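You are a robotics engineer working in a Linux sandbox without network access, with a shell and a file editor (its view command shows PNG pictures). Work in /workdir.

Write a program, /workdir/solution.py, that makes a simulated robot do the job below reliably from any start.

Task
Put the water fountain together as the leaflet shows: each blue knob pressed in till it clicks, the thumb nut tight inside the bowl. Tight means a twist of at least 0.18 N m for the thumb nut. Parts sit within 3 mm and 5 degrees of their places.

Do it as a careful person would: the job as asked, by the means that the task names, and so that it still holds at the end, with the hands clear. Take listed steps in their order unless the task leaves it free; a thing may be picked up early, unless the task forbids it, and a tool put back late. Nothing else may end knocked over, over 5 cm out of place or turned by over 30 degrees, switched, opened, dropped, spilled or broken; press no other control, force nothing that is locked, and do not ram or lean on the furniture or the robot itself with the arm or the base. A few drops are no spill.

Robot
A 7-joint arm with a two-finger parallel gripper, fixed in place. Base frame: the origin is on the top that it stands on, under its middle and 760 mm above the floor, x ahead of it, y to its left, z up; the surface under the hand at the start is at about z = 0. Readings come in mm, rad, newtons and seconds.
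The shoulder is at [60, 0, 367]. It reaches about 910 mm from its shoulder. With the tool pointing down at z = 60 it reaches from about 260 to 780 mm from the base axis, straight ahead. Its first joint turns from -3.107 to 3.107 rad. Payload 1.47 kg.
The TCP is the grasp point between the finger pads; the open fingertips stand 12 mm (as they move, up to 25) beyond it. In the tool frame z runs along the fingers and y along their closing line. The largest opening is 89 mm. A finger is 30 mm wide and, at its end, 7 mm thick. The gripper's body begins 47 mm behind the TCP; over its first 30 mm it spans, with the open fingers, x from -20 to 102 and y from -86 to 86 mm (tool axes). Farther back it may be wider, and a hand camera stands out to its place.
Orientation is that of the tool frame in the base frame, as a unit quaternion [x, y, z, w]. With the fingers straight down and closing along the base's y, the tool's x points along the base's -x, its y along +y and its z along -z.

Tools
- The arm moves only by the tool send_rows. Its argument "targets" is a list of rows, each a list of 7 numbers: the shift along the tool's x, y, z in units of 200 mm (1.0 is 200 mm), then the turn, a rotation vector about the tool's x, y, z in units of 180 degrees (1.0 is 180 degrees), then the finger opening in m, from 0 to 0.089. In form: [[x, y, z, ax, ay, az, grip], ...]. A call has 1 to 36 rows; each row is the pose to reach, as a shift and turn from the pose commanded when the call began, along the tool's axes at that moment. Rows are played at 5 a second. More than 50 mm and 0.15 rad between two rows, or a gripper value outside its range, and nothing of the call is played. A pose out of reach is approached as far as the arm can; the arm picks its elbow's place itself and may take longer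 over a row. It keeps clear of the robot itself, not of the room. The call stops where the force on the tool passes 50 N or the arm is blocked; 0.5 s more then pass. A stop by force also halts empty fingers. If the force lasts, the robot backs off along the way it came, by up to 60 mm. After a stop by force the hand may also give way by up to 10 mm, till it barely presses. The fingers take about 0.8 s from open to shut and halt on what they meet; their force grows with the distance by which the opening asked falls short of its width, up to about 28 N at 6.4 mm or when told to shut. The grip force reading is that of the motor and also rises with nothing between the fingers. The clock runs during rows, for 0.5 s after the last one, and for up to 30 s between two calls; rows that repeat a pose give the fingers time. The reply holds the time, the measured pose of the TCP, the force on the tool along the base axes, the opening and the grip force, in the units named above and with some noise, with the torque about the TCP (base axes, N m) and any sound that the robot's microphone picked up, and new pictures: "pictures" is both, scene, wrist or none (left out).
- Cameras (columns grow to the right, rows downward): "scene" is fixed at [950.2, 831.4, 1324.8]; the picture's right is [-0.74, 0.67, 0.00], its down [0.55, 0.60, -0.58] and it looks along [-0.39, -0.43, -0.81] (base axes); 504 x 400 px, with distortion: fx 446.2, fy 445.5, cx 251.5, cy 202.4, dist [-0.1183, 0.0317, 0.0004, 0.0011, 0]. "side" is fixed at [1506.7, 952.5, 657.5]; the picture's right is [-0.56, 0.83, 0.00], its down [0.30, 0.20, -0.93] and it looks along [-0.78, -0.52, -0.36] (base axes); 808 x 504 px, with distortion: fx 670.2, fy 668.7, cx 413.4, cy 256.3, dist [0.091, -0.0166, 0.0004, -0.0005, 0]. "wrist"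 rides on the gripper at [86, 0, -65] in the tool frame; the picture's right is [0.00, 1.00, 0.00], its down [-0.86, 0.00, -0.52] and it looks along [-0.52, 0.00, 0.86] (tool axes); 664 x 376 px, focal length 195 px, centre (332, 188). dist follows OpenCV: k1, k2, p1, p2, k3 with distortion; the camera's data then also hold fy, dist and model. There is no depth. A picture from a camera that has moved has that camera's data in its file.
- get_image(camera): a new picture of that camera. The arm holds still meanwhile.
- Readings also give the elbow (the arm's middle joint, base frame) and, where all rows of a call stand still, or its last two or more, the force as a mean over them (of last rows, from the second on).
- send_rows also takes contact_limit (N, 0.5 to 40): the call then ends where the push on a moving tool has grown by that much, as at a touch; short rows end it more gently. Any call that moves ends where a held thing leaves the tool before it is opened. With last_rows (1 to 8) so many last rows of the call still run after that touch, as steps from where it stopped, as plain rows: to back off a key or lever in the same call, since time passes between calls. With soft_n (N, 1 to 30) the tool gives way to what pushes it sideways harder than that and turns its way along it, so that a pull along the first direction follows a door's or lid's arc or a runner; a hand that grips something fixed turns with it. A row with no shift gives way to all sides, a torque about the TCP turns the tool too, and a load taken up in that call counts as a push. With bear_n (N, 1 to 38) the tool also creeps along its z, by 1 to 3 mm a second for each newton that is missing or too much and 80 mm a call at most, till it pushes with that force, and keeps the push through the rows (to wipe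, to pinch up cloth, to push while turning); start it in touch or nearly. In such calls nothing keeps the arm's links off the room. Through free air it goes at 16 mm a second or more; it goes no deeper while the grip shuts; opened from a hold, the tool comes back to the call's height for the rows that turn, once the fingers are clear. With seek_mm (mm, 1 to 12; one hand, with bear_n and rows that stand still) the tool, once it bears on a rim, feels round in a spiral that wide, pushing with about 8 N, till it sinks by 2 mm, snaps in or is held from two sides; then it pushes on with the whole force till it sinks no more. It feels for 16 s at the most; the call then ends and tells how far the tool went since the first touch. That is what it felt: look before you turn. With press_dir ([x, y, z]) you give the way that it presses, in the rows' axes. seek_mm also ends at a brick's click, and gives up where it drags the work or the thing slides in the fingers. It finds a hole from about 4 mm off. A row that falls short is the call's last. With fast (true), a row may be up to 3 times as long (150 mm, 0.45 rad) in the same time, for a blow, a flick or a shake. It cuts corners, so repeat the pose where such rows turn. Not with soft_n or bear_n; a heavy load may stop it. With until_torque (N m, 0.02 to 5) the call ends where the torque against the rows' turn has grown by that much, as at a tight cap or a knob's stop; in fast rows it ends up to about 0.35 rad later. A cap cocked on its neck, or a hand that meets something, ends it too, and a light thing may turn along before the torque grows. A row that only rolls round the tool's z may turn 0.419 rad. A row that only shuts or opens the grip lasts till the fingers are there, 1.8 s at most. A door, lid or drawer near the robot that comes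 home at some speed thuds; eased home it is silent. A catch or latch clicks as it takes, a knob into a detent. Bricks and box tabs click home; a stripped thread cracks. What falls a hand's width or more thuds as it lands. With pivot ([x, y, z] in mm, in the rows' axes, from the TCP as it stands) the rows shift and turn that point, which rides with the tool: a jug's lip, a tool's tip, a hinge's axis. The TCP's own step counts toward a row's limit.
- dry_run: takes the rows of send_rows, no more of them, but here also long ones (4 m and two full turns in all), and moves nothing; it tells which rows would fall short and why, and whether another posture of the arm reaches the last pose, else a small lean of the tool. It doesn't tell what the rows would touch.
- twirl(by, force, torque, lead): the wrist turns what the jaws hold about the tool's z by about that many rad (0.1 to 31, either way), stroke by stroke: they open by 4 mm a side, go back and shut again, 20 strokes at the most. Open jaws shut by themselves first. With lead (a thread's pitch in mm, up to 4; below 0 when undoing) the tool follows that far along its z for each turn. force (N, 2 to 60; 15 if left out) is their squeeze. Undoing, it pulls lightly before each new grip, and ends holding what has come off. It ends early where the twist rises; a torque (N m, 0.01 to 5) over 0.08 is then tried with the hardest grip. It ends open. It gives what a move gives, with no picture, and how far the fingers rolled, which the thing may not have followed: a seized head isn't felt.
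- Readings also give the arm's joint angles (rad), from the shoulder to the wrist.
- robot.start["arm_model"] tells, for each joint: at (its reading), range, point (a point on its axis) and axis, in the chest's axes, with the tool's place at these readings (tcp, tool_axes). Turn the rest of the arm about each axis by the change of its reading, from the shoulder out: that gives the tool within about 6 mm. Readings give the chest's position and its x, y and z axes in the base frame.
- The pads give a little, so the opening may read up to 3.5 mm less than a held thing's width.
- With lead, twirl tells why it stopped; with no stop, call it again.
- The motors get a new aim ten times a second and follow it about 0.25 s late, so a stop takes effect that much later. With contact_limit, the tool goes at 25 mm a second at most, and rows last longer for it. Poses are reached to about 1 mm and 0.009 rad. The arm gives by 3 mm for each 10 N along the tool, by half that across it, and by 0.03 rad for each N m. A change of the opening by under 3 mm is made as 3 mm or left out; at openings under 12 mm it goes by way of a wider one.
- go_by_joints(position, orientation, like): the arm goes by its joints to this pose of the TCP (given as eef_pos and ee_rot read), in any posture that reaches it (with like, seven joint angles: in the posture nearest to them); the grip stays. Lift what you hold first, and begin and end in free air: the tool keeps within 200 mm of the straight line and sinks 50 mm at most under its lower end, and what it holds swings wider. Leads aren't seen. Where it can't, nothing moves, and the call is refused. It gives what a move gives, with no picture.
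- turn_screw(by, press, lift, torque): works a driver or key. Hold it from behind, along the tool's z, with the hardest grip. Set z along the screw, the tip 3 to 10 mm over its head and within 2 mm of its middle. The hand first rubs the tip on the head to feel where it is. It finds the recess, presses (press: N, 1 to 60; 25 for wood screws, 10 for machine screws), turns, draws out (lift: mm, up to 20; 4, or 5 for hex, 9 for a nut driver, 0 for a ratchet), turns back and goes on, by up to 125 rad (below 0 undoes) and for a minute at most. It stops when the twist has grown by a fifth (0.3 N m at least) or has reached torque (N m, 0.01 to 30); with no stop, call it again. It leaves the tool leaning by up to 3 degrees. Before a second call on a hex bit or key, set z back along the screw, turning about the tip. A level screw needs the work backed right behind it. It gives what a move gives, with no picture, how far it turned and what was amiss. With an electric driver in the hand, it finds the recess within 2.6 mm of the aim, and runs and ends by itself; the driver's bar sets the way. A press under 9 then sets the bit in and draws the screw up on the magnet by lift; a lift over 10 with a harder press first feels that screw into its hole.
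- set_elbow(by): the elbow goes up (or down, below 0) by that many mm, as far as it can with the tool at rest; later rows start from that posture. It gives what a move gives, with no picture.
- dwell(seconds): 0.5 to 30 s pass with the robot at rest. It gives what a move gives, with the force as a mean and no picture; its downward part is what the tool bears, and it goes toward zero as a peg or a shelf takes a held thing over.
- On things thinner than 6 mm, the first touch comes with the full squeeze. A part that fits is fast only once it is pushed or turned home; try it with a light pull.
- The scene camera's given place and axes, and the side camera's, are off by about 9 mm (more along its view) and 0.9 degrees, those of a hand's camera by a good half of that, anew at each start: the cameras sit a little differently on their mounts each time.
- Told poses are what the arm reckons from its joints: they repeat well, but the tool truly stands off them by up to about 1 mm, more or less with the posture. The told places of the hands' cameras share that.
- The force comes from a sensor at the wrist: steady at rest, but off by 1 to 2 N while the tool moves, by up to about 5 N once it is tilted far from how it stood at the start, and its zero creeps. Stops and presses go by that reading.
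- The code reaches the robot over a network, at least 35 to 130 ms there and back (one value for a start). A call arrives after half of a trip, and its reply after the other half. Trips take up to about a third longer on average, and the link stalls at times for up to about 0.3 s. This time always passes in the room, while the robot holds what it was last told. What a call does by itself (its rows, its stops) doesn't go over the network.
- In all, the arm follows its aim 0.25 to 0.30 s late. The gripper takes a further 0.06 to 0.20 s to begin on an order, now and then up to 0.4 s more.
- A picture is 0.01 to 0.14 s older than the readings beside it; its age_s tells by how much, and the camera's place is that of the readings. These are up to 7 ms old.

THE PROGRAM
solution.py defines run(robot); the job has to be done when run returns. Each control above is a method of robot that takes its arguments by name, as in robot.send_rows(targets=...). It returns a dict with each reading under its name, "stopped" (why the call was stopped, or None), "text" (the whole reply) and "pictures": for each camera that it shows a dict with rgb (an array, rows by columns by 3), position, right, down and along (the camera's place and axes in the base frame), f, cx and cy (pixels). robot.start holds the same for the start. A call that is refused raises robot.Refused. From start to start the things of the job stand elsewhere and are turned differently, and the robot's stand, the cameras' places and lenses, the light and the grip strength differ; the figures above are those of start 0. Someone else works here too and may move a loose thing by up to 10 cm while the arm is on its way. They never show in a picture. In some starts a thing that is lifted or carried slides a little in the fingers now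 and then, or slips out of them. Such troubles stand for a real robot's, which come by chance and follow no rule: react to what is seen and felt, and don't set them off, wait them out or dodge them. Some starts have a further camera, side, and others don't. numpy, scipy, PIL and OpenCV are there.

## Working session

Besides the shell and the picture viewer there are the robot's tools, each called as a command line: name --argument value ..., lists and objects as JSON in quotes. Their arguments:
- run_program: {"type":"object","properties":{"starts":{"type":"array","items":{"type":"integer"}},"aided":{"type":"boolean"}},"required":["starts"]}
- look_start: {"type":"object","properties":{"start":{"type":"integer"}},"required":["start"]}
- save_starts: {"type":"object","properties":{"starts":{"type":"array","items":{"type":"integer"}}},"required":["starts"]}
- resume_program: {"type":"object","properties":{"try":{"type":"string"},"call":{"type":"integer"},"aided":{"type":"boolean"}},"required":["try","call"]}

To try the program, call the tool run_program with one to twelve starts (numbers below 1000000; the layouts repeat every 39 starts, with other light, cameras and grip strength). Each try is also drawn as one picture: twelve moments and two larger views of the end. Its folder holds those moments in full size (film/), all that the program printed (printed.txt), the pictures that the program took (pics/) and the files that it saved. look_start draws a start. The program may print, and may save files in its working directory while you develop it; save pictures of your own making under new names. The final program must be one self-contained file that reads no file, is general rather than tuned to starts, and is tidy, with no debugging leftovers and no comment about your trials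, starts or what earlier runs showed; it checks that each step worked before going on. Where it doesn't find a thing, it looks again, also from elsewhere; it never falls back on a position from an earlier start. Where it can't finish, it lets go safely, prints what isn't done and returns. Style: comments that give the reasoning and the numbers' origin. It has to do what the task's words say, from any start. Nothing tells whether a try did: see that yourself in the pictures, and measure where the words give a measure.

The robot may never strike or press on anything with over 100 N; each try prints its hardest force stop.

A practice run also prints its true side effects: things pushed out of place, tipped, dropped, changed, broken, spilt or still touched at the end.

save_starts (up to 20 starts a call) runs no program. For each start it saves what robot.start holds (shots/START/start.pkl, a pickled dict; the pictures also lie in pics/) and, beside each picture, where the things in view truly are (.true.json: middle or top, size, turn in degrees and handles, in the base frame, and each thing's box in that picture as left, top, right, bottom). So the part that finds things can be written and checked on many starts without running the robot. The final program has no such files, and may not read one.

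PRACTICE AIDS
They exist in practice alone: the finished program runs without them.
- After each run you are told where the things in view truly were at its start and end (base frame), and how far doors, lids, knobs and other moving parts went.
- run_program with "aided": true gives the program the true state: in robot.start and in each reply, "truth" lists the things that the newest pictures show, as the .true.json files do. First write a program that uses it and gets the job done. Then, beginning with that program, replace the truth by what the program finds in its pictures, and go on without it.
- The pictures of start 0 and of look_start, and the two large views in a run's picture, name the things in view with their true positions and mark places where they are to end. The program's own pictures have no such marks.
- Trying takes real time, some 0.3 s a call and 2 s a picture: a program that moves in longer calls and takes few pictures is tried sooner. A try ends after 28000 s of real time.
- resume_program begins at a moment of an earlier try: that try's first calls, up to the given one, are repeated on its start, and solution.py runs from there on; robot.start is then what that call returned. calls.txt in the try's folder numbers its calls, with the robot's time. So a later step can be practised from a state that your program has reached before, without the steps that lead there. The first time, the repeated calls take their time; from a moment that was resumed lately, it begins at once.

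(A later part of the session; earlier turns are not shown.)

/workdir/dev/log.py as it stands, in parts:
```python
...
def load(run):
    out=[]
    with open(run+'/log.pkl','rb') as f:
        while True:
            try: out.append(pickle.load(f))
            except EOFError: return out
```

```bash
cd /workdir; cat src/3_see.py src/4_find.py src/5_grasp.py
```

```text
# ---------------------------------------------------------------------------------- sight

CAMERA_AT = np.array([86.0, 0.0, -65.0])        # in the tool frame


def wood_colour(picture):
    """The table's colour in this light: the mean of the warmer, but not the warmest, pixels."""
    pixels = cv2.blur(picture["rgb"], (3, 3))[:220:3, ::3].reshape(-1, 3) + 1.0
    warmth = pixels[:, 0] / pixels[:, 2]
    low, high = np.percentile(warmth, [55, 90])
    wood = pixels[(warmth >= low) & (warmth <= high)].mean(0)
    return wood / wood.sum()


class View:
    """One picture of the hand camera, with the places of the camera and the fingers."""

    def __init__(self, picture, tool, opening, wood, mount):
        self.told = shift(picture["position"])
        self.told[:3, :3] = Rotation.from_matrix(np.transpose(
            [picture["right"], picture["down"], picture["along"]])).as_matrix()
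        self.camera, self.tool, self.opening = self.told @ mount, tool, opening
        self.focal, self.middle = picture["f"], np.array([picture["cx"], picture["cy"]]) - 0.5
        rgb = cv2.GaussianBlur(picture["rgb"].astype(np.float32), (0, 0), 0.6)
        self.size = np.array(rgb.shape[1::-1])
        # Colours are taken against the wood's, which cancels the light's cast. The floor
        # under the brightness keeps the noise of dark pixels, as between the planks, small.
        self.light = rgb.sum(2) + 0.15 * np.percentile(rgb.sum(2), 70)
        red, green, blue = np.moveaxis(rgb / wood.astype(np.float32) / self.light[..., None], 2, 0)
        self.cool, rosy = blue - (red + green) / 2, red - green
        # Each level is 0 on wood and about 1 on its material. Measured (cool, rosy): steel,
        # marble and glass (0.3, -0.1), blue (1.2, -0.3), brass (-0.4, 0.1), cork (-0.1, 0.1).
        shade = np.log(self.light)
        self.levels = {"grey": (self.cool - 2 * rosy) / 0.45,
                       "blue": (self.cool - 0.5) / 0.5,
                       "brass": (-self.cool - 0.08) / 0.22,
                       "cork": (rosy + 0.2 * np.minimum(self.cool, 0) - 0.01) / 0.06,
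                       "dark": (cv2.GaussianBlur(shade, (0, 0), 10) - shade) / 0.5}
        self.shares = {}

    def share(self, colour, blur):
        """How much of each pixel's neighbourhood has this colour, from 0 to 1."""
        if (colour, blur) not in self.shares:
            level = np.clip(self.levels[colour], 0, 1)
            self.shares[colour, blur] = cv2.GaussianBlur(level, (0, 0), blur)
        return self.shares[colour, blur]

    def project(self, points):
        local = (points - self.camera[:3, 3]) @ self.camera[:3, :3]
        return local[..., :2] / np.maximum(local[..., 2:], 1) * self.focal + self.middle

    def shows(self, points):
        """Which points lie in the picture and not behind the hand."""
        pixels = self.project(points)
        seen = ((pixels > 3) & (pixels < self.size - 4)).all(-1)
        seen &= (points - self.camera[:3, 3]) @ self.camera[:3, 2] > 20
        eye = (self.camera[:3, 3] - self.tool[:3, 3]) @ self.tool[:3, :3]
        rays = (points - self.camera[:3, 3]) @ self.tool[:3, :3]
        for x in np.linspace(-16, 16, 7):       # where each ray passes through the fingers' width
            part = (x - eye[0]) / np.minimum(rays[..., 0], -1e-6)
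            aside = np.abs(eye[1] + part * rays[..., 1]) - self.opening / 2
            back = fingertip(self.opening) - eye[2] - part * rays[..., 2]
            thick = np.interp(back, [8, 12, 34, 55], [9, 13, 14, 45])
            seen &= (part > 1) | (back < -2) | ((back < 48) & ((aside < -1.5) | (aside > thick)))
        return seen

    def steepness(self, points):
        return -unit(points - self.camera[:3, 3])[..., 2]


def sample(image, pixels):
    """An image's values at an (n, m, 2) array of places."""
    return cv2.remap(image, pixels.astype(np.float32), None, cv2.INTER_LINEAR,
                     borderMode=cv2.BORDER_REPLICATE)


def table_grid(step, height=0.0):
    """Points over the part of the table that the arm works on."""
    x, y = np.meshgrid(np.arange(-80, 780, step), np.arange(-700, 860, step), indexing="ij")
    return np.dstack([x, y, np.full(x.shape, height)]).astype(float)


def nudge(amounts):
    """The pose for a small shift (mm) and rotation vector (degrees)."""
    pose = shift(amounts[:3])
    pose[:3, :3] = Rotation.from_rotvec(amounts[3:], degrees=True).as_matrix()
    return pose


def calibrate(views):
    """Finds how the camera truly sits on the hand, which is up to about 10 mm off the told.

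    Laid onto the table, all pictures must show the planks and their grain in the same places.
    That takes pictures from two heights and with the hand turned both ways.
    """
    mount, bare = np.eye(4), []
    for view in views:
        other = (np.abs(cv2.medianBlur(view.cool, 5) - 0.03) > 0.17).astype(np.uint8)
        other = cv2.dilate(cv2.morphologyEx(other, cv2.MORPH_OPEN, np.ones((5, 5))), np.ones((13, 13)))
        bare.append(1 - other.astype(np.float32))
    for step, blur in [(6, 1.7)] * 4 + [(4, 1.2)] * 6 + [(2.5, 1.0)] * 6:
        grid, shades, weights, effects = table_grid(step), [], [], []
        grid = grid[grid[:, 0, 0] > 160][:, np.abs(grid[0, :, 1] - 100) < 520]
        for view, wood in zip(views, bare):
            view.camera = view.told @ mount
            pixels, rays = view.project(grid), grid - view.camera[:3, 3]
            smooth = cv2.GaussianBlur(view.light, (0, 0), 0.5 * step * view.focal / view.camera[2, 3])
            flat = sample(smooth, pixels)
            shade = cv2.GaussianBlur(flat, (0, 0), blur) / cv2.GaussianBlur(flat, (0, 0), 3 * blur)
            usable = view.shows(grid) & (view.steepness(grid) > 0.6) & (sample(wood, pixels) > 0.99)
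            by_x, by_y = np.gradient(shade, step)
            slope = np.dstack([by_x, by_y, -(by_x * rays[..., 0] + by_y * rays[..., 1]) / rays[..., 2]])
            axes = view.camera[:3, :3]
            effects.append(-np.dstack([slope @ axes, np.radians(np.cross(rays, slope) @ axes)]))
            weights.append(cv2.erode(usable.astype(np.float32), np.ones((7, 7))))
            shades.append(shade)
        shades, weights, effects = np.array(shades), np.array(weights), np.array(effects)
        for _ in range(2):                      # the second time, what disagrees counts less
            misfit = shades - (weights * shades).sum(0) / (weights.sum(0) + 1e-6)
            weights = weights / (1 + (misfit / 0.14) ** 2)
        effects -= (weights[..., None] * effects).sum(0) / (weights.sum(0)[..., None] + 1e-6)
        used = weights > 0
        weighted = effects[used].T * weights[used]
        mount = mount @ nudge(-1.3 * np.linalg.solve(weighted @ effects[used] + 1e-4 * np.eye(6),
                                                     weighted @ misfit[used]))
    for view in views:
        view.camera = view.told @ mount
    return mount


def lathe(*profile, at=np.eye(4)):
    """Corner points of a convex turned piece, from its (radius, height) pairs."""
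    around = np.radians(np.arange(0, 360, 6))
    return carry(at, np.array([(r * np.cos(a), r * np.sin(a), z) for r, z in profile for a in around]))


def block(half_x, half_y, bottom, top, at=np.eye(4)):
    return carry(at, np.array(list(itertools.product((-half_x, half_x), (-half_y, half_y), (bottom, top)))))


def outline(pieces, pose, view):
    """Visible points on the outlines of convex pieces: colour, place, pixel, outward normal."""
    drawn = []
    for colour, corners in pieces:
        points = carry(pose, corners)
        pixels = view.project(points)
        order = cv2.convexHull(pixels.astype(np.float32), returnPoints=False)[:, 0]
        ring = np.append(order, order[0])
        sides = np.diff(pixels[ring], axis=0)
        normals = unit(sides[:, ::-1] * [1, -1])
        run = np.append(0, np.cumsum(np.linalg.norm(sides, axis=1)))
        count = int(np.clip(run[-1] / 2.5, 12, 110))
        at = (np.arange(count) + 0.5) * run[-1] / count
        places = np.stack([np.interp(at, run, points[ring, k]) for k in range(3)], 1)
        drawn.append((colour, np.linalg.norm(points.mean(0) - view.camera[:3, 3]), pixels[order],
                      normals, places, normals[np.searchsorted(run, at).clip(1, len(order)) - 1]))
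    found = []
    for piece in drawn:
        colour, distance, _, _, places, outward = piece
        pixels, keep = view.project(places), view.shows(places)
        for other in drawn:
            if other is not piece and (other[0] == colour or other[1] < distance):
                beyond = (pixels + outward) @ other[3].T - (other[2] * other[3]).sum(1)
                keep &= beyond.max(1) > 0
        if colour and keep.any():
            found.append((colour, places[keep], pixels[keep], outward[keep]))
    return found


class Edges:
    """A part's outline points of one colour in one view, and how they move with the part."""

    def __init__(self, view, colour, outlines, frame):
        self.view, self.colour = view, colour
        places, self.pixels, self.outward = (
            np.vstack([found[k] for found in outlines if found[0] == colour]) for k in (1, 2, 3))
        axes = frame[:3, :3].T
        moves = [np.broadcast_to(axis, places.shape) for axis in axes]
        moves += [np.radians(np.cross(axis, places - frame[:3, 3])) for axis in axes]
        self.rates = (view.project(places + 0.01 * np.array(moves)) - self.pixels) / 0.01

    def contrast(self, trials, blur):
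        """For each trial move, how much more of the colour lies inside than outside."""
        pixels = self.pixels + np.tensordot(trials, self.rates, 1)
        share, aside = self.view.share(self.colour, blur), self.outward * (1.5 * blur + 0.5)
        return (sample(share, pixels - aside) - sample(share, pixels + aside)).sum(1)

    def offsets(self, reach):
        """How far out the picture's edge lies from each point (pixels), and its strength."""
        steps = np.arange(-reach, reach + 0.01, 0.25)
        pixels = self.pixels[:, None] + steps[:, None] * self.outward[:, None]
        level, aside = self.view.levels[self.colour], self.outward[:, None] * 0.75
        drop = np.maximum(sample(level, pixels - aside) - sample(level, pixels + aside), 0)
        peak = np.maximum(drop - 0.6 * drop.max(1, keepdims=True), 0) + 1e-9
        return peak @ steps / peak.sum(1), np.minimum(drop.max(1) / 0.4, 1)


def edges_of(pieces, pose, views, frame):
    found = []
    for view in views:
        outlines = outline(pieces, pose, view)
        found += [Edges(view, colour, outlines, frame) for colour in sorted({o[0] for o in outlines})]
    return found


def match(edges, trials, blur):
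    """The mean contrast at each trial move, about 0.5 to 1 for a part that is there.

    Each colour counts alike, so that a small piece can tell similar parts apart.
    """
    groups = [[e for e in edges if e.colour == colour] for colour in sorted({e.colour for e in edges})]
    scores = [sum(e.contrast(trials, blur) for e in group) / (sum(len(e.pixels) for e in group) + 4)
              for group in groups]
    return np.mean(scores, 0) if scores else np.zeros(len(trials))


TRIALS = np.vstack([np.zeros(6), np.random.default_rng(0).uniform(-1, 1, (3000, 6))])


def fit(pieces, pose, views, frame, spans, polish=True):
    """Moves a pose until the pieces' outlines lie on the pictures' edges; returns it and its match.

    It may shift along and turn about the frame's axes, by about the six spans (mm, degrees).
    """
    spans, moved = np.array(spans, float), np.zeros(6)
    trials = TRIALS[:int(min(len(TRIALS), 8 ** np.count_nonzero(spans)))] * spans

    def current():
        return frame @ nudge(moved) @ inverse(frame) @ pose

    def edges():
        return edges_of(pieces, current(), views, frame @ shift(moved[:3]))

    for scale, blur in ((1, 2.0), (0.35, 1.0)):
        moved += scale * trials[match(edges(), scale * trials, blur).argmax()]
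    for reach in (3, 2.5, 2, 2) if polish else ():
        # Least squares across the edges. The spans hold what the pictures leave open.
        stiffness = np.diag(4 / np.maximum(spans, 1e-4) ** 2)
        pull = -stiffness @ moved
        for group in edges():
            offset, strength = group.offsets(reach)
            across = (group.rates * group.outward).sum(-1)
            weighted = across * strength / (1 + (offset / (0.4 * reach)) ** 2)
            stiffness, pull = stiffness + weighted @ across.T, pull + weighted @ offset
        moved += np.linalg.solve(stiffness, pull)
    return current(), match(edges(), np.zeros((1, 6)), 0.7)[0]


# ----------------------------------------------------------------------- what parts look like

def rod(start, end, radius):
    """Corner points of a round bar in the x-z plane."""
    return np.vstack([lathe((radius, 0), at=shift(x, 0, z) @ turn("y", 90))[::6] for x, z in (start, end)])


# Convex pieces and their colours, measured from close pictures. A piece with no colour only
# hides what is behind it. The sides of steel parts mirror the wood, so only their tops count.
SPIGOT = [("brass", block(6.8, 6.8, 114.5, 136)), ("brass", lathe((4, 136), (4, 159), (3, 160)))]
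LOOKS = {
    "foot": [("grey", lathe((72, 0), (72, 17), (69, 20))), ("", lathe((18, 110), (18, 114.5))),
             ("", lathe((14, 30), (14, 110)))] + SPIGOT,
    "cross": [("grey", lathe((20, 32), (20, 36.5), (18.5, 38)))] + [
        ("grey", carry(socket @ shift(-SOCKET_REACH, 0, 0), piece)) for socket in SOCKETS for piece in (
            rod((20, 26.5), (50, 31.5), 3.7), rod((50, 31.5), (82, 26.5), 3.7),
            lathe((10.3, 36), (9.5, 38), at=shift(SOCKET_REACH, 0, 0)))],
    "knob": [("blue", lathe((9.5, 16), (11.3, 18.5), (11.3, 31), (8.5, 34))),
             ("brass", lathe((7.5, 12), (7.5, 16))), ("brass", lathe((3.5, 0), (4.5, 1), (4.5, 12)))],
    "washer": [("cork", lathe((21, 0), (21, 8))), ("dark", lathe((4.8, 8)))],
    "bowl": [("grey", lathe((36, 0), (54, 18), (62, 42), (64, 62), (64, 75)))],
    "nut": [("brass", lathe((17, 0), (17, 4))), ("brass", lathe((9.5, 4), (9.5, 29))),
            ("brass", lathe((12, 29), (14.5, 31.5), (14.5, 47), (12.5, 49)))],
    "sieve": [("grey", lathe((66, 16), (66, 18)))],
    "lid": [("grey", lathe((66, 6), (60, 18), (48, 30), (30, 40), (12, 44))),
            ("blue", lathe((9, 45), (11.5, 50), (11.5, 59), (9, 63), (4, 65)))],
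    "holder": [("", block(105, 22, 0, 20))] + [
        ("dark", block(5.2, 5.2, 20, 20.1, shift(x, 0, 0))) for x in (-82.5, -27.5, 27.5, 82.5)],
    "leaflet": [("grey", block(LEAFLET_WIDTH / 2, 1, 0, LEAFLET_LENGTH, turn("x", -LEAFLET_LEAN)))],
}

# The round patch by which each part is first noticed: its colour, height in the part and radius.
MARKS = {"foot": ("grey", 18, 72), "cross": ("grey", 37, 20), "knob": ("blue", 25, 11),
         "washer": ("cork", 7, 21), "bowl": ("grey", 70, 64), "nut": ("brass", 25, 17),
         "sieve": ("grey", 17, 66), "lid": ("blue", 56, 11)}


def lying(kind, height, slope=0.0):
    """A part on its side, with its mark over the origin and its top towards +x."""
    return shift(0, 0, height) @ turn("y", 90 + slope) @ shift(0, 0, -MARKS[kind][1])


# The ways in which a part can rest on the table, and the turn after which each looks the same.
RESTS = {kind: [(np.eye(4), 0)] for kind in MARKS}
RESTS["cross"] = [(np.eye(4), 90)]
RESTS["knob"] = [(lying("knob", 11.3), 360), (shift(0, 0, 8), 0)]     # or upright in the holder
RESTS["nut"] = [(lying("nut", 15.5, 3), 360), (np.eye(4), 0)]


def mark_of(kind, pose):
    return (pose @ shift(0, 0, MARKS[kind][1] if kind in MARKS else 0))[:3, 3]


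def plan_view(views, colour, height, step):
    """The share of a colour at each place of a level, the steepest view counting the most."""
    grid = table_grid(step, height)
    total, weights = 0, 1e-3
    for view in views:
        weight = view.shows(grid) * np.maximum(view.steepness(grid), 0) ** 4
        total = total + weight * sample(view.share(colour, 0.7), view.project(grid))
        weights = weights + weight
    return (total / weights).astype(np.float32)


def peaks(scores, step, spacing, count):
    """The best places of a map made on table_grid, at least spacing apart."""
    grid, scores, found = table_grid(step)[..., :2], scores.copy(), []
    for _ in range(count):
        best = np.unravel_index(scores.argmax(), scores.shape)
        if scores[best] < 0.15:
            break
        found.append(grid[best])
        scores[np.linalg.norm(grid - grid[best], axis=2) < spacing] = 0
    return found


def patch_scores(plan, inner, outer):
    """How much more of a colour lies within one mask than within another, at each place."""
    return cv2.filter2D(plan, -1, inner / inner.sum() - outer / outer.sum())


def best_rest(kind, place, views):
    """The pose and match of a part whose mark is within 8 mm of the place, however it rests."""
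    tries = []
    for rest, period in RESTS[kind]:
        for yaw in np.arange(0, period or 1, 22.5):
            pose = shift(place, 0) @ turn("z", yaw) @ rest
            spans = (8, 8, 0, 0, 0, 14 if period else 0)
            tries.append(fit(LOOKS[kind], pose, views, shift(place, 0), spans, polish=False) + (period,))
    pose, _, period = max(tries, key=lambda found: found[1])
    return fit(LOOKS[kind], pose, views, shift(mark_of(kind, pose)), (3, 3, 0, 0, 0, 6 if period else 0))


def steepest(views, place, count=3):
    point = np.array([place])
    seeing = [view for view in views if view.shows(point)[0]]
    return sorted(seeing, key=lambda view: np.linalg.norm(view.camera[:3, 3] - place))[:count]


def search(kind, views, count):
    """Likely poses of a kind of part on the table with their matches, the best first."""
    colour, _, radius = MARKS[kind]
    height, step = mark_of(kind, RESTS[kind][0][0])[2], 3
    across = np.hypot(*np.mgrid[-30:31, -30:31]) * step
    scores = patch_scores(plan_view(views, colour, height, step), across <= radius,
                          (across > radius + 3) & (across < radius + 14))
    found = [best_rest(kind, place, steepest(views, np.append(place, height)))
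             for place in peaks(scores, step, max(radius, 20), count)]
    return sorted(found, key=lambda one: -one[1])


def search_long(kind, views):
    """The pose and match of the holder, by its row of holes, or of the leaflet, by its lower edge."""
    step = 3 if kind == "holder" else 8
    plan = plan_view(views, *(("dark", 20) if kind == "holder" else ("grey", 0)), step)
    x, y = np.mgrid[-36:37, -36:37] * step
    tries = []
    for yaw in range(0, 180 if kind == "holder" else 360, 3):
        along, back = np.moveaxis(np.dstack([x, y]) @ turn("z", yaw)[:2, :2], 2, 0)
        if kind == "holder":
            inner = (np.abs(np.abs(np.abs(along) - 55) - 27.5) < 5) & (np.abs(back) < 5)
            outer = (np.abs(along) < 100) & (np.abs(back) < 5) & ~inner
        else:
            inner = (np.abs(along) < LEAFLET_WIDTH / 2) & (back > 0) & (back < 40)
            outer = (np.abs(along) < LEAFLET_WIDTH / 2 + 30) & (back > -30) & (back < 30) & ~inner
        scores = patch_scores(plan, inner, outer)
        tries += [(scores.max(), yaw, place) for place in peaks(scores, step, 0, 1)]
    found = [(None, 0.0)]
    for _, yaw, place in sorted(tries, key=lambda one: -one[0])[:4]:
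        frame = shift(place, 0) @ turn("z", yaw)
        found.append(fit(LOOKS[kind], frame, views, frame, (2 * step, 2 * step, 0, 0, 0, 3)))
    return max(found, key=lambda one: one[1])


# --------------------------------------------------------------------------------- grasps

class Grasp:
    """Where the tool goes to take a part, the part's width there, and the opening to come with."""

    def __init__(self, tips, yaw, width, tilt=0.0, play=7.0, penalty=0.0):
        self.pose = pointing_down(tips, yaw, tilt) @ shift(0, 0, -fingertip(width))
        self.width, self.opening, self.penalty = width, width + 2 * play, penalty


def upright(pose):
    return pose[2, 2] > 0.8


def heading(yaw):
    return turn("z", yaw)[:3, 0]


def top_grasps(kind, pose):
    """Grasps from straight above, for a part that stands as it will sit."""
    place, yaws = pose[:3, 3], np.arange(0, 360, 15)
    if kind == "cross":                 # between the arms, which the fingers' edges line up
        return [Grasp(place + 25 * UP, bearing(pose[:3, 0]) + yaw, 44) for yaw in (45, 135, 225, 315)]
    if kind == "bowl":                  # it is wider than the jaws open, so by its wall
        return [Grasp(place + 62 * heading(yaw) + 55 * UP, yaw + side, 5, play=9)
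                for yaw in yaws for side in (-90, 90)]
    height, width = {"knob": (17, 22.6), "washer": (1.8, 42), "nut": (29, 29),
                     "sieve": (12, 16), "lid": (46, 23)}[kind]
    return [Grasp(place + height * UP, yaw, width, play=play, penalty=penalty)
            for yaw in yaws for play, penalty in ((7, 0), (3.5, 0.5))]


def leaning_grasps(kind, pose):
    """Grasps of a lying knob or nut by its head, from which the wrist can bring it upright.

    The fingers lean towards the part's lower end, their lowest corner 2 mm over the table. On a
    knob their front corner stays 2 mm behind the collar's underside, clear of the socket.
    """
    head = (pose @ shift(0, 0, 25 if kind == "knob" else 39))[:3, 3] * [1, 1, 0]
    yaw, grasps = bearing(-pose[:3, 2]), []
    width, best, tilts = (22.6, 28, (4, 12, 20, 28, 36)) if kind == "knob" else (29, 48, (24, 36, 48, 56))
    for tilt, (play, penalty) in itertools.product(tilts, ((6, 0), (3, 0.5))):
        ahead = 11 - 15 * np.cos(np.radians(tilt)) if kind == "knob" else 6
        tips = head + ahead * heading(yaw) + (2 + 15 * np.sin(np.radians(tilt))) * UP
        penalty += abs(tilt - best) / 40
        grasps += [Grasp(tips, yaw, width, tilt, play, penalty),
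                   Grasp(tips, yaw + 180, width, -tilt, play, penalty + 0.5)]
    return grasps


def freeing_grasps(kind, pose):
    """Grasps that only get a lying knob or nut out of a tight place: across it or end to end."""
    (radius, low, high), grasps = ROUND[kind][-1], []
    yaw = bearing(-pose[:3, 2])
    head, middle = (((pose @ shift(0, 0, z))[:3, 3]) * [1, 1, 0] + 2.5 * UP for z in ((low + high) / 2, high / 2))
    for side, aside, play in itertools.product((0, 180), (-10, -5, 0, 5, 10), (5, 2.5)):
        penalty = abs(aside) / 15 + (5 - play) / 5
        grasps += [Grasp(head + aside * heading(yaw), yaw + side, 2 * radius, 0, play, penalty),
                   Grasp(middle + aside * heading(yaw + 90), yaw + 90 + side, high, 0, play, penalty + 0.7)]
    return grasps


def rate(model, poses, balls, obstacles, least=1.0):
    """How good each tool pose is, coming from above: clear of things and easy for the arm.

    -inf marks one that comes nearer to something than least, or that the arm cannot take.
    """
    poses = np.array(poses)
    gap = np.min([clearance(shift(0, 0, rise) @ poses, balls, obstacles, table=False)
                  for rise in (0, 20, 45)], 0)
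    body = balls[balls[:, 3] > 15]      # fingers may come near the table, the hand's body may not
    usable = np.flatnonzero((gap >= least) & (clearance(poses, body, []) > 6))
    scores = np.full(len(poses), -np.inf)
    if len(usable):
        joints, cost = model.postures(poses[usable])
        raised = model.solve(shift(0, 0, 70) @ poses[usable], joints, 12)[1]
        cost[~raised | (model.link_gaps(joints, obstacles) < 0)] = np.inf
        scores[usable] = -cost - 5 / (2 + np.minimum(gap[usable], 20))
    return scores


def rate_grasps(model, grasps, obstacles):
    scores = np.zeros(len(grasps))
    for opening in {grasp.opening for grasp in grasps}:
        alike = [k for k, grasp in enumerate(grasps) if grasp.opening == opening]
        scores[alike] = rate(model, [grasps[k].pose for k in alike], hand(opening), obstacles)
    return scores - [grasp.penalty for grasp in grasps]
```

```bash
cd /workdir; cat tools/build.py tools/ds.py tools/data.py dev/log.py dev/exp_survey.py; ls runs; ls shots | head -50
```

```text
"""build.py [final|dev|exp FILE]: joins src/*.py into dev/sol.py, and writes solution.py"""
import sys,glob
src=''.join(open(f).read() for f in sorted(glob.glob('/workdir/src/[0-9]_*.py'))).rstrip('\n')+'\n'
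open('/workdir/dev/sol.py','w').write(src)
mode=sys.argv[1] if len(sys.argv)>1 else None
if mode=='final': open('/workdir/solution.py','w').write(src)
elif mode=='dev':
    open('/workdir/solution.py','w').write(src+'''
import sys; sys.path.insert(0,'/workdir/dev')
from log import Logged
_run=run
def run(robot): _run(Logged(robot))
''')
elif mode=='exp': open('/workdir/solution.py','w').write(src+"\nimport sys; sys.path.insert(0,'/workdir/dev')\nfrom log import Logged\n"+open(sys.argv[2]).read())
import sys,time,os; sys.path.insert(0,'/workdir/tools')
os.system('python /workdir/tools/build.py')
from data import *
import pickle, sol
from sol import *
NAMES={'fountain foot':'foot','tap cross':'cross','cork washer':'washer','glass bowl':'bowl','ice sieve':'sieve','domed lid':'lid','tap knob':'knob','thumb nut':'nut','knob holder':'holder','leaflet':'leaflet'}
def toolpose(r):
    T=shift(r['eef_pos']); T[:3,:3]=Rotation.from_quat(r['ee_rot']).as_matrix(); return T
def views(run,mount=None):
    S=shots(run); wood=np.mean([wood_colour(e['reply']['pictures']['wrist']) for e in S[:4]],0); V=[]
    if mount is None:
        try: mount=pickle.load(open(run+'/mount.pkl','rb'))
        except: mount=np.eye(4)
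    for e in S:
        r=e['reply']; v=View(r['pictures']['wrist'],toolpose(r),r['width'],wood,mount); v.tag=NAMES.get(e['tag'],e['tag']); v.truth=r.get('truth'); v.rgb=r['pictures']['wrist']['rgb']; v.n=e['n']; v.stack=e['stack']; V.append(v)
    return V
def vec(M): return np.r_[M[:3,3],Rotation.from_matrix(M[:3,:3]).as_rotvec()*300]
RUNS=sorted(glob.glob('/workdir/runs/01[01]_*'))
def truepose(t):
    k=NAMES[t['name']]; c=np.array(t['centre'],float); y=t['yaw']
    if k=='knob':
        if t['tilt']<45: return shift(c[:2],c[2]-17)
        return shift(c[:2],11.3)@turn('z',y)@turn('y',-90)@shift(0,0,-17)
    if k=='nut':
        if t['tilt']<45: return shift(c[:2],c[2]-24.5)
        return shift(c)@turn('z',y+90)@turn('y',-t['tilt'])@shift(0,0,-24.5)
    if k=='leaflet': return shift(c[:2],0)@turn('z',y)@shift(0,-96.5,0)
    if k=='holder': return shift(c[:2],0)@turn('z',y+90)
    return shift(c[:2],max(0,c[2]-t['size'][2]/2-.5))@turn('z',y)
def nearest(v,kind):
    L=[t for t in v.truth if NAMES[t['name']]==kind]
    return truepose(min(L,key=lambda t:np.linalg.norm(np.array(t['centre'][:2])-v.camera[:2,3])))
def overlay(v,pieces,pose,X,half,out=300):
    uv=v.project(np.array([X]))[0]; r=half*v.focal/((X-v.camera[:3,3])@v.camera[:3,2]); k=out/(2*r)
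    M=np.array([[k,0,out/2-k*uv[0]],[0,k,out/2-k*uv[1]]])
    im=cv2.warpAffine(v.rgb[:,:,::-1],M,(out,out),flags=cv2.INTER_CUBIC); im=((im/255.)**.75*255).astype(np.uint8)
    for c,_,px,n in outline(pieces,pose,v):
        for p in px: cv2.circle(im,tuple(int(round(x)) for x in (M@np.r_[p,1])*16),14,{'grey':(0,255,0),'blue':(0,255,255),'brass':(255,0,255),'dark':(0,0,255)}.get(c,(255,255,0)),-1,cv2.LINE_AA,4)
    return im
import sys,glob,cv2,numpy as np
sys.path[:0]=['/workdir/dev','/workdir/tools']
from log import load,unpack
from mont import mont
np.set_printoptions(precision=2,suppress=True,linewidth=220)
def shots(run):
    out=[]
    for e in load(run):
        if isinstance(e['reply'],dict) and e['reply'].get('pictures') and e['name']!='start':
            e['reply']=unpack(e['reply']); out.append(e)
    return out
def label(im,t):
    im=np.ascontiguousarray(im); cv2.putText(im,str(t),(3,14),0,0.5,(0,255,255)); return im
if __name__=='__main__':
    S=shots(sys.argv[1]); sel=[int(v) for v in sys.argv[4:]] or range(len(S))
    mont([label(S[i]['reply']['pictures']['wrist']['rgb'][:,:,::-1],f"{i} #{S[i]['n']} {S[i]['tag'] or '.'.join(S[i]['stack'][1:4])}") for i in sel],int(sys.argv[2]),k=float(sys.argv[3]))
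"""Logging wrapper (development only): keeps every call and reply, pictures as PNG bytes."""
import pickle, cv2, numpy as np, sys
def pack(d):
    d=dict(d); P={}
    for c,p in (d.get('pictures') or {}).items():
        if c!='wrist': continue
        p=dict(p); p['png']=cv2.imencode('.png',p.pop('rgb'))[1].tobytes(); P[c]=p
    d['pictures']=P; return d
def unpack(d):
    d=dict(d); d['pictures']={c:{**p,'rgb':cv2.imdecode(np.frombuffer(p['png'],np.uint8),1)} for c,p in d.get('pictures',{}).items()}; return d
class Logged:
    def __init__(s,robot):
        s._r=robot; s.start=robot.start; s.Refused=robot.Refused; s.tag=''; s.n=0
        s._f=open('log.pkl','wb'); s._put('start',{},robot.start)
    def _put(s,name,kw,d):
        fr=sys._getframe(2); st=[]
        while fr and fr.f_code.co_name!='run': st.append(fr.f_code.co_name); fr=fr.f_back
        pickle.dump(dict(n=s.n,name=name,kw=kw,tag=s.tag,stack=st[::-1],reply=pack(d) if isinstance(d,dict) else d),s._f); s._f.flush()
    def __getattr__(s,name):
        def call(**kw):
            try: d=getattr(s._r,name)(**kw)
            except s._r.Refused as e:
                print('REFUSED',name,str(e)[:200]); s._put(name,kw,str(e)); raise
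            s.n+=1; s._put(name,kw,d); s.last=d; return d
        return call
def load(run):
    out=[]
    with open(run+'/log.pkl','rb') as f:
        while True:
            try: out.append(pickle.load(f))
            except EOFError: return out
CAM=np.array([86.2,0,-64.6])
def from_cam(c,yaw,tilt):
    return pointing_down(c,yaw,tilt)@shift(-CAM)
def run(robot):
    robot=Logged(robot); arm=Arm(robot); arm.grip=89
    T={}
    def shot(tag,goal,obs):
        robot.tag=tag
        try: ok=arm.travel(goal,hand(89),obs)
        except Trouble as e: print(tag,e); return
        if not ok: print(tag,'stopped',arm.stopped,apart(arm.pose,goal))
        arm.send([np.eye(4)],pictures='wrist')
        for t in arm.reply['truth']:
            L=T.setdefault(t['name'],[])
            if not any(np.linalg.norm(np.subtract(u['centre'],t['centre']))<5 for u in L): L.append(t)
    blind=STAND+[box(np.eye(4),(-100,-700,0),(800,800,190)),box(np.eye(4),(-100,230,0),(180,900,240))]
    rng=np.random.default_rng()
    V=[((360,500,430),0,12),((400,230,430),0,15),((400,-40,430),0,15),((370,-330,430),0,12)]
    if arm.pose[1,3]<100: V=V[::-1]
    for c,y,t in V: shot('survey',from_cam(c,y,t),blind)
    f=np.array(T['fountain foot'][0]['centre'][:2])+rng.normal(0,2,2)
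    obs=STAND+solids('foot',shift(f,0))+[box(np.eye(4),(100,-700,0),(800,800,78)),box(np.eye(4),(-100,230,0),(110,900,270))]
    az=bearing(f-SHOULDER)
    shot('foot',pointing_down(np.r_[f,200],az-90),obs)
    shot('foot',from_cam(np.r_[f,270],az-45,15),obs)
    shot('foot',pointing_down(np.r_[f,200],az),obs)
    shot('foot',from_cam(np.r_[f,270],az+45,15),obs)
    shot('foot',pointing_down(np.r_[f,200],az+90),obs)
    shot('foot',pointing_down(np.r_[f,195],az,40),obs)
    for y in(-80,0,80): shot('table',from_cam((620,f[1],200),y,15),obs)
    L=[(n,t) for n in T for t in T[n] if n not in('fountain foot','leaflet','knob holder')]
    L.sort(key=lambda x:x[1]['centre'][1])
    for n,t in L:
        c=np.array(t['centre'][:2])+rng.normal(0,2,2); a=bearing(c-SHOULDER)
        h={'tap cross':215,'glass bowl':235,'ice sieve':200,'domed lid':215}.get(n,200)
        C=[from_cam(np.r_[c,h],a+d,15) for d in(0,30,-30,60,-60,90,-90,120,-120)]
        g=clearance(C,hand(89),obs); q,cost=arm.model.postures(C)
        sc=np.minimum(g,15)-3*cost
        shot(n,C[int(sc.argmax())],obs)
    print('t',arm.reply['t'])
003_start0
004_start13
005_start2
006_start2
007_start2
008_start2
009_start2
010_start44
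010_start47
010_start66
011_start39
011_start40
011_start41
011_start42
011_start43
011_start45
011_start46
011_start48
011_start49
011_start50
011_start51
011_start52
0
1
10
11
12
13
14
15
16
17
18
19
2
20
21
22
23
24
25
26
27
28
29
3
30
31
32
33
34
35
36
37
38
4
5
6
7
8
9
```

View /workdir/start0/pics/000_scene.png

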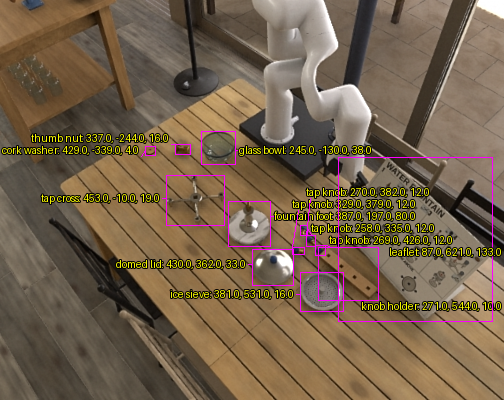

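```bash
cd /workdir; cat dev/base0.py | head -120; cat tools/lay.py; ls runs/009_start2 runs/007_start2; cat runs/009_start2/printed.txt | head -60
```

```text
import numpy as np, pickle, os, time
from scipy.spatial.transform import Rotation as Ro
np.set_printoptions(precision=2,suppress=True,linewidth=200)
def down(yaw, tilt=0.0):
    """tool x horizontal azimuth yaw (deg); tilt>0 turns tool z toward tool x"""
    c,s=np.cos(np.radians(yaw)),np.sin(np.radians(yaw))
    R=np.array([[c,s,0],[s,-c,0],[0,0,-1.]])
    return R@Ro.from_rotvec([0,np.radians(tilt),0]).as_matrix()
CAMP=np.array([86.3,0,-64.6]); 
class Arm:
    def __init__(s,robot):
        s.r=robot; s.take(robot.start); s.grip=0.089; s.shots=[]
    def take(s,d):
        if 'eef_pos' in d:
            s.d=d; s.p=np.array(d['eef_pos'],float); s.R=Ro.from_quat(d['ee_rot']).as_matrix(); s.q=np.array(d['joint angles'])
        return d
    def rows(s,p,R,grip=None,step=40,astep=0.12,hold=0):
        if grip is not None: s.grip=grip/1000
        dp=s.R.T@(np.array(p,float)-s.p); dr=Ro.from_matrix(s.R.T@R).as_rotvec()
        n=int(max(1,np.ceil(np.linalg.norm(dp)/step),np.ceil(np.linalg.norm(dr)/astep)))
        return [[*(dp*min(1,k/n)/200),*(dr*min(1,k/n)/np.pi),s.grip] for k in range(1,n+1+hold)]
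    def move(s,p,R=None,grip=None,step=40,astep=0.12,hold=0,**kw):
        if R is None: R=s.R
        while True:
            rows=s.rows(p,R,grip,step,astep,hold)
            d=s.take(s.r.send_rows(targets=[list(map(float,r)) for r in rows[:36]],**kw))
            if len(rows)<=36 or d['stopped']: break
        if d['stopped']: print('STOP',d['stopped'])
        return d
    def joints(s,p,R,like=None):
        kw={} if like is None else dict(like=list(map(float,like)))
        return s.take(s.r.go_by_joints(position=list(map(float,p)),orientation=list(map(float,Ro.from_matrix(R).as_quat())),**kw))
    def shot(s,tag,cam='wrist'):
        d=s.r.get_image(camera=cam); s.take(d)
        s.shots.append(dict(tag=tag,cam=cam,pic=d['pictures'][cam],p=s.p.copy(),R=s.R.copy(),q=s.q.copy(),width=s.d['width'],truth=d.get('truth')))
        pickle.dump(s.shots,open('shots.pkl','wb'))
        return d
    def look(s,target,yaw,dist,tilt=31.1,tag=''):
        R=down(yaw,tilt); al=R@np.array([-.517,0,.856])
        p=np.array(target)-al*dist-R@CAMP
        s.move(p,R,hold=1); s.shot(tag)
        print(tag,'err',s.p-p,np.degrees(Ro.from_matrix(s.R.T@R).as_rotvec()),s.q)
from kin0 import Kin
def _go(s,p,R):
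    if not hasattr(s,'kin'): s.kin=Kin(s.r.start if 'arm_model' in s.r.start else pickle.load(open('/workdir/shots/0/start.pkl','rb')))
    q,ok=s.kin.solve(np.array(p,float),R)
    try:
        s.joints(p,R,like=q)
    except s.r.Refused as e:
        print('refused',p,ok,q,e); return False
    return True
Arm.go=_go
def _snap(s,tag,pictures='wrist',n=2):
    if s.d["finger_force"]<5: s.grip=min(.089,s.d["width"]/1000)
    d=s.take(s.r.send_rows(targets=[[0,0,0,0,0,0,s.grip]]*n,pictures=pictures))
    for c,pic in d['pictures'].items():
        s.shots.append(dict(tag=tag,cam=c,pic=pic,p=s.p.copy(),R=s.R.copy(),q=s.q.copy(),width=s.d['width'],truth=d.get('truth')))
    pickle.dump(s.shots,open('shots.pkl','wb'))
    return d
Arm.snap=_snap
def _view(s,target,yaw,dist,tilt,tag):
    R=down(yaw,tilt); al=R@np.array([-.517,0,.856])
    p=np.array(target)-al*dist-R@CAMP
    if s.go(p,R):
        s.snap(tag); print(tag,s.p,'err',s.p-p,np.degrees(Ro.from_matrix(s.R.T@R).as_rotvec()),s.q)
Arm.view=_view
def tip(w): return np.sqrt(3025-(w/2-8.98)**2)-30.04
def _say(s,tag,d=None):
    d=d or s.d
    extra=[l for l in d['text'].split('\n') if not l.startswith(('t:','eef_pos','ee_rot','contact_force','moment','width','finger_force','joint angles','elbow','chest'))]
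    print(f"{tag}: t={d['t']} p={s.p} F={d['contact_force']} M={d['moment']} w={d['width']} ff={d['finger_force']}",extra)
Arm.say=_say
def _bear(s,n,seek=None,dirn=None,rows=10,**kw):
    if seek: kw['seek_mm']=seek
    if dirn is not None: kw['press_dir']=[float(v) for v in s.R.T@np.array(dirn,float)]
    d=s.take(s.r.send_rows(targets=[[0,0,0,0,0,0,s.grip]]*rows,bear_n=n,**kw)); s.say('bear'); return d
Arm.bear=_bear
def things(d,name): return [t for t in d['truth'] if t['name']==name]
def U(deg): return np.array([np.cos(np.radians(deg)),np.sin(np.radians(deg)),0])
Z=np.array([0,0,1.])
import json,pickle,numpy as np,cv2,glob
def truth(s):
    T=[]
    for c in ['scene','side','wrist']:
        try: L=json.load(open(f'/workdir/shots/{s}/pics/000_{c}.true.json'))['things']
        except: continue
        for t in L:
            if not any(u['name']==t['name'] and u['centre']==t['centre'] for u in T): T.append(t)
    return T
if __name__=='__main__':
  tiles=[]
  for s in range(39):
    T=truth(s)
    im=np.full((300,500,3),255,np.uint8)
    k=1/3.2
    P=lambda x,y:(int(250-y*k),int(250-x*k))
    cv2.circle(im,P(0,0),5,(0,0,0),-1)
    for t in T:
        x,y,z=t['centre'];n=t['name'];a=np.radians(t['yaw'])
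        if n in('knob holder','leaflet'):
            sx,sy=t['size'][:2]
            R=np.array([[np.cos(a),-np.sin(a)],[np.sin(a),np.cos(a)]])
            pts=[P(*(R@[i*sx/2,j*sy/2]+[x,y])) for i,j in[(-1,-1),(1,-1),(1,1),(-1,1)]]
            cv2.polylines(im,[np.array(pts)],True,(0,100,150))
        elif n=='tap cross':
            for q in range(4):
                b=a+q*np.pi/2
                cv2.line(im,P(x,y),P(x+102*np.cos(b),y+102*np.sin(b)),(100,100,100),2)
        elif n=='tap knob':
            cv2.circle(im,P(x,y),4,(255,0,0) if t['tilt']>45 else (0,0,255),-1)
        elif n=='thumb nut':
            cv2.circle(im,P(x,y),6,(0,150,200) if t['tilt']>45 else (0,0,255),-1)
        else:
            cv2.circle(im,P(x,y),int(t['size'][0]/2*k),(0,0,0)); cv2.putText(im,n.split()[1][:2],(P(x,y)[0]-8,P(x,y)[1]+4),0,0.4,(0,0,0))
    cv2.putText(im,str(s),(5,20),0,0.7,(0,0,0))
    cv2.rectangle(im,(0,0),(499,299),(0,0,0))
    tiles.append(im)
    print(s,len(T),[(t['name'][:9],t['tilt'],t['centre'][2]) for t in T if (t['name'] in('tap knob',) and (t['tilt']!=90 or t['centre'][2]!=12)) or (t['name']=='thumb nut' and t['tilt']!=93) or (t['name'] not in ('tap knob','thumb nut') and t['tilt']!=0)], {t['name']:t['size'] for t in T}=={t['name']:t['size'] for t in truth(0)})
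  tiles.append(tiles[0]*0)
  for h in range(2):
    cv2.imwrite(f'/tmp/lay{h}.png',np.vstack([np.hstack(tiles[h*20+r*4:h*20+r*4+4]) for r in range(5)]))
runs/007_start2:
calls.txt
film
film.png
pics
printed.txt
shots.pkl
solution.py

runs/009_start2:
calls.txt
film
film.png
pics
printed.txt
solution.py
0 -1.6 [0.14, 0.14, 0.09, 0.08] 30.0 [0.5, 0.1, 0.3] [94.0, 60.0]
1 -5.3 [0.19, 0.09, 0.18, 0.16] 30.0 [0.0, -0.1, 0.2] [94.0, 56.0]
2 -8.9 [0.25, 0.15, 0.22, 0.19] 30.0 [-0.1, -0.3, 0.1] [94.0, 53.0]
3 -12.7 [0.33, 0.26, 0.27, 0.35] 30.0 [0.3, -0.3, 0.2] [94.0, 50.0]
4 -16.2 [0.33, 0.37, 0.33, 0.37] 29.5 [-0.1, -0.5, 0.5] [94.0, 48.0]
5 -20.3 [0.33, 0.32, 0.22, 0.26] 29.5 [-0.1, -0.7, -0.2] [94.0, 48.0]
6 -23.8 [0.21, 0.24, 0.2, 0.26] 29.2 [-0.1, -0.3, 0.1] [94.0, 48.0]
7 -27.3 [0.39, 0.41, 0.34, 0.41] 28.8 [0.1, -0.6, 0.4] [94.0, 48.0]
8 -30.6 [0.47, 0.49, 0.49, 0.51] 28.8 [-0.2, -1.0, 0.6] [94.0, 45.0]
9 -34.4 [0.52, 0.42, 0.56, 0.59] 29.2 [0.3, -0.5, 0.6] [94.0, 43.0]
10 -38.2 [0.63, 0.67, 0.55, 0.67] 29.2 [0.0, -0.7, 0.4] [93.0, 41.0]
11 -42.0 [0.54, 0.52, 0.52, 0.5] 29.5 [-1.5, 2.0, 0.7] [93.0, 41.0]
12 -45.8 [0.5, 0.48, 0.5, 0.49] 30.0 [0.3, -0.4, 0.2] [93.0, 41.0]
13 -49.7 [0.42, 0.37, 0.45, 0.44] 30.0 [-0.1, -0.7, 0.5] [93.0, 41.0]
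14 -53.4 [0.39, 0.39, 0.34, 0.3] 29.5 [-0.9, 2.6, 0.0] [93.0, 41.0]
15 -57.4 [0.34, 0.32, 0.27, 0.32] 29.5 [0.1, -0.1, 0.5] [93.0, 41.0]
16 -61.3 [0.2, 0.22, 0.16, 0.26] 29.2 [0.0, 0.1, 0.4] [93.0, 41.0]
17 -64.6 [0.34, 0.37, 0.32, 0.43] 28.8 [-0.2, -0.5, 0.6] [93.0, 41.0]
18 -68.2 [0.6, 0.59, 0.57, 0.59] 29.2 [0.3, -0.1, 0.5] [93.0, 40.0]
19 -71.7 [0.49, 0.53, 0.53, 0.48] 29.5 [-0.6, -0.5, 0.8] [93.0, 40.0]
20 -75.6 [0.47, 0.4, 0.46, 0.42] 29.5 [0.5, 0.3, 0.6] [93.0, 40.0]
21 -79.5 [0.43, 0.31, 0.4, 0.39] 30.0 [0.0, 0.2, 1.3] [93.0, 40.0]
```

```bash
cd /workdir; python - <<'E'
import pickle,numpy as np
W=pickle.load(open('dev/worlds.pkl','rb'))
print(type(W), list(W)[:3] if isinstance(W,dict) else len(W))
w=W[0]
print(type(w)); 
for k in (w if isinstance(w,dict) else w): print(k if not isinstance(k,tuple) else (k[0],k[1][:3,3].round()))
E
cat tools/mont.py; cat runs/005_start2/calls.txt | head -50
```

```text
<class 'dict'> [0, 1, 2]
<class 'list'>
('foot', array([387., 197.,   0.]))
('cross', array([453., -10.,   0.]))
('washer', array([ 429., -339.,    0.]))
('bowl', array([ 245., -130.,    0.]))
('sieve', array([381., 531.,   0.]))
('lid', array([430., 362.,   0.]))
('knob', array([272., 344.,  11.]))
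('knob', array([320., 393.,  11.]))
('knob', array([272., 399.,  11.]))
('knob', array([252., 426.,  11.]))
('nut', array([ 352., -263.,   17.]))
('holder', array([271., 544.,   0.]))
('leaflet', array([182., 606.,   0.]))
import sys,pickle,cv2,numpy as np
def mont(ims,cols,out='/tmp/a.png',k=1):
    ims=[cv2.resize(i,None,fx=k,fy=k,interpolation=cv2.INTER_CUBIC) if k!=1 else i for i in ims]
    h=max(i.shape[0] for i in ims);w=max(i.shape[1] for i in ims)
    rows=(len(ims)+cols-1)//cols
    o=np.zeros((rows*h,cols*w,3),np.uint8)
    for n,i in enumerate(ims):
        if i.ndim==2: i=np.dstack([i]*3)
        o[n//cols*h:n//cols*h+i.shape[0],n%cols*w:n%cols*w+i.shape[1]]=i
    cv2.imwrite(out,o)
if __name__=='__main__':
    S=pickle.load(open(sys.argv[1]+'/shots.pkl','rb'))
    sel=sys.argv[4:]
    ims=[]
    for n,s in enumerate(S):
        if sel and s['tag'] not in sel and str(n) not in sel: continue
        im=s['pic']['rgb'][:,:,::-1].copy(); cv2.putText(im,f"{n} {s['tag']}",(3,14),0,0.5,(0,255,255)); ims.append(im)
    mont(ims,int(sys.argv[2]),k=float(sys.argv[3]))
1 3.0 s go_by_joints
2 4.5 s send_rows
3 5.6 s send_rows
4 8.8 s send_rows
5 9.9 s send_rows
6 11.7 s send_rows
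7 12.7 s send_rows
8 14.6 s send_rows
9 16.1 s send_rows
10 18.4 s send_rows
11 19.4 s send_rows
12 22.8 s send_rows
13 24.2 s send_rows
14 32.5 s send_rows
15 34.0 s send_rows
16 35.8 s send_rows
17 37.0 s send_rows
18 38.1 s send_rows
19 38.3 s get_image
20 39.4 s send_rows
21 42.7 s go_by_joints
22 44.1 s send_rows
23 45.2 s send_rows
24 48.8 s send_rows
25 49.8 s send_rows
26 51.1 s send_rows
27 52.2 s send_rows
28 54.3 s send_rows
29 55.4 s send_rows
30 60.5 s go_by_joints
31 62.2 s send_rows
32 63.3 s send_rows
33 63.5 s get_image
34 65.0 s send_rows
35 66.5 s send_rows
36 79.8 s send_rows
37 81.2 s send_rows
38 81.4 s get_image
39 83.5 s send_rows
40 84.8 s send_rows
41 85.8 s send_rows
42 87.1 s send_rows
43 90.4 s go_by_joints
44 92.6 s send_rows
45 93.7 s send_rows
46 97.3 s send_rows
47 98.5 s send_rows
48 99.8 s send_rows
49 100.9 s send_rows
50 103.8 s send_rows
```

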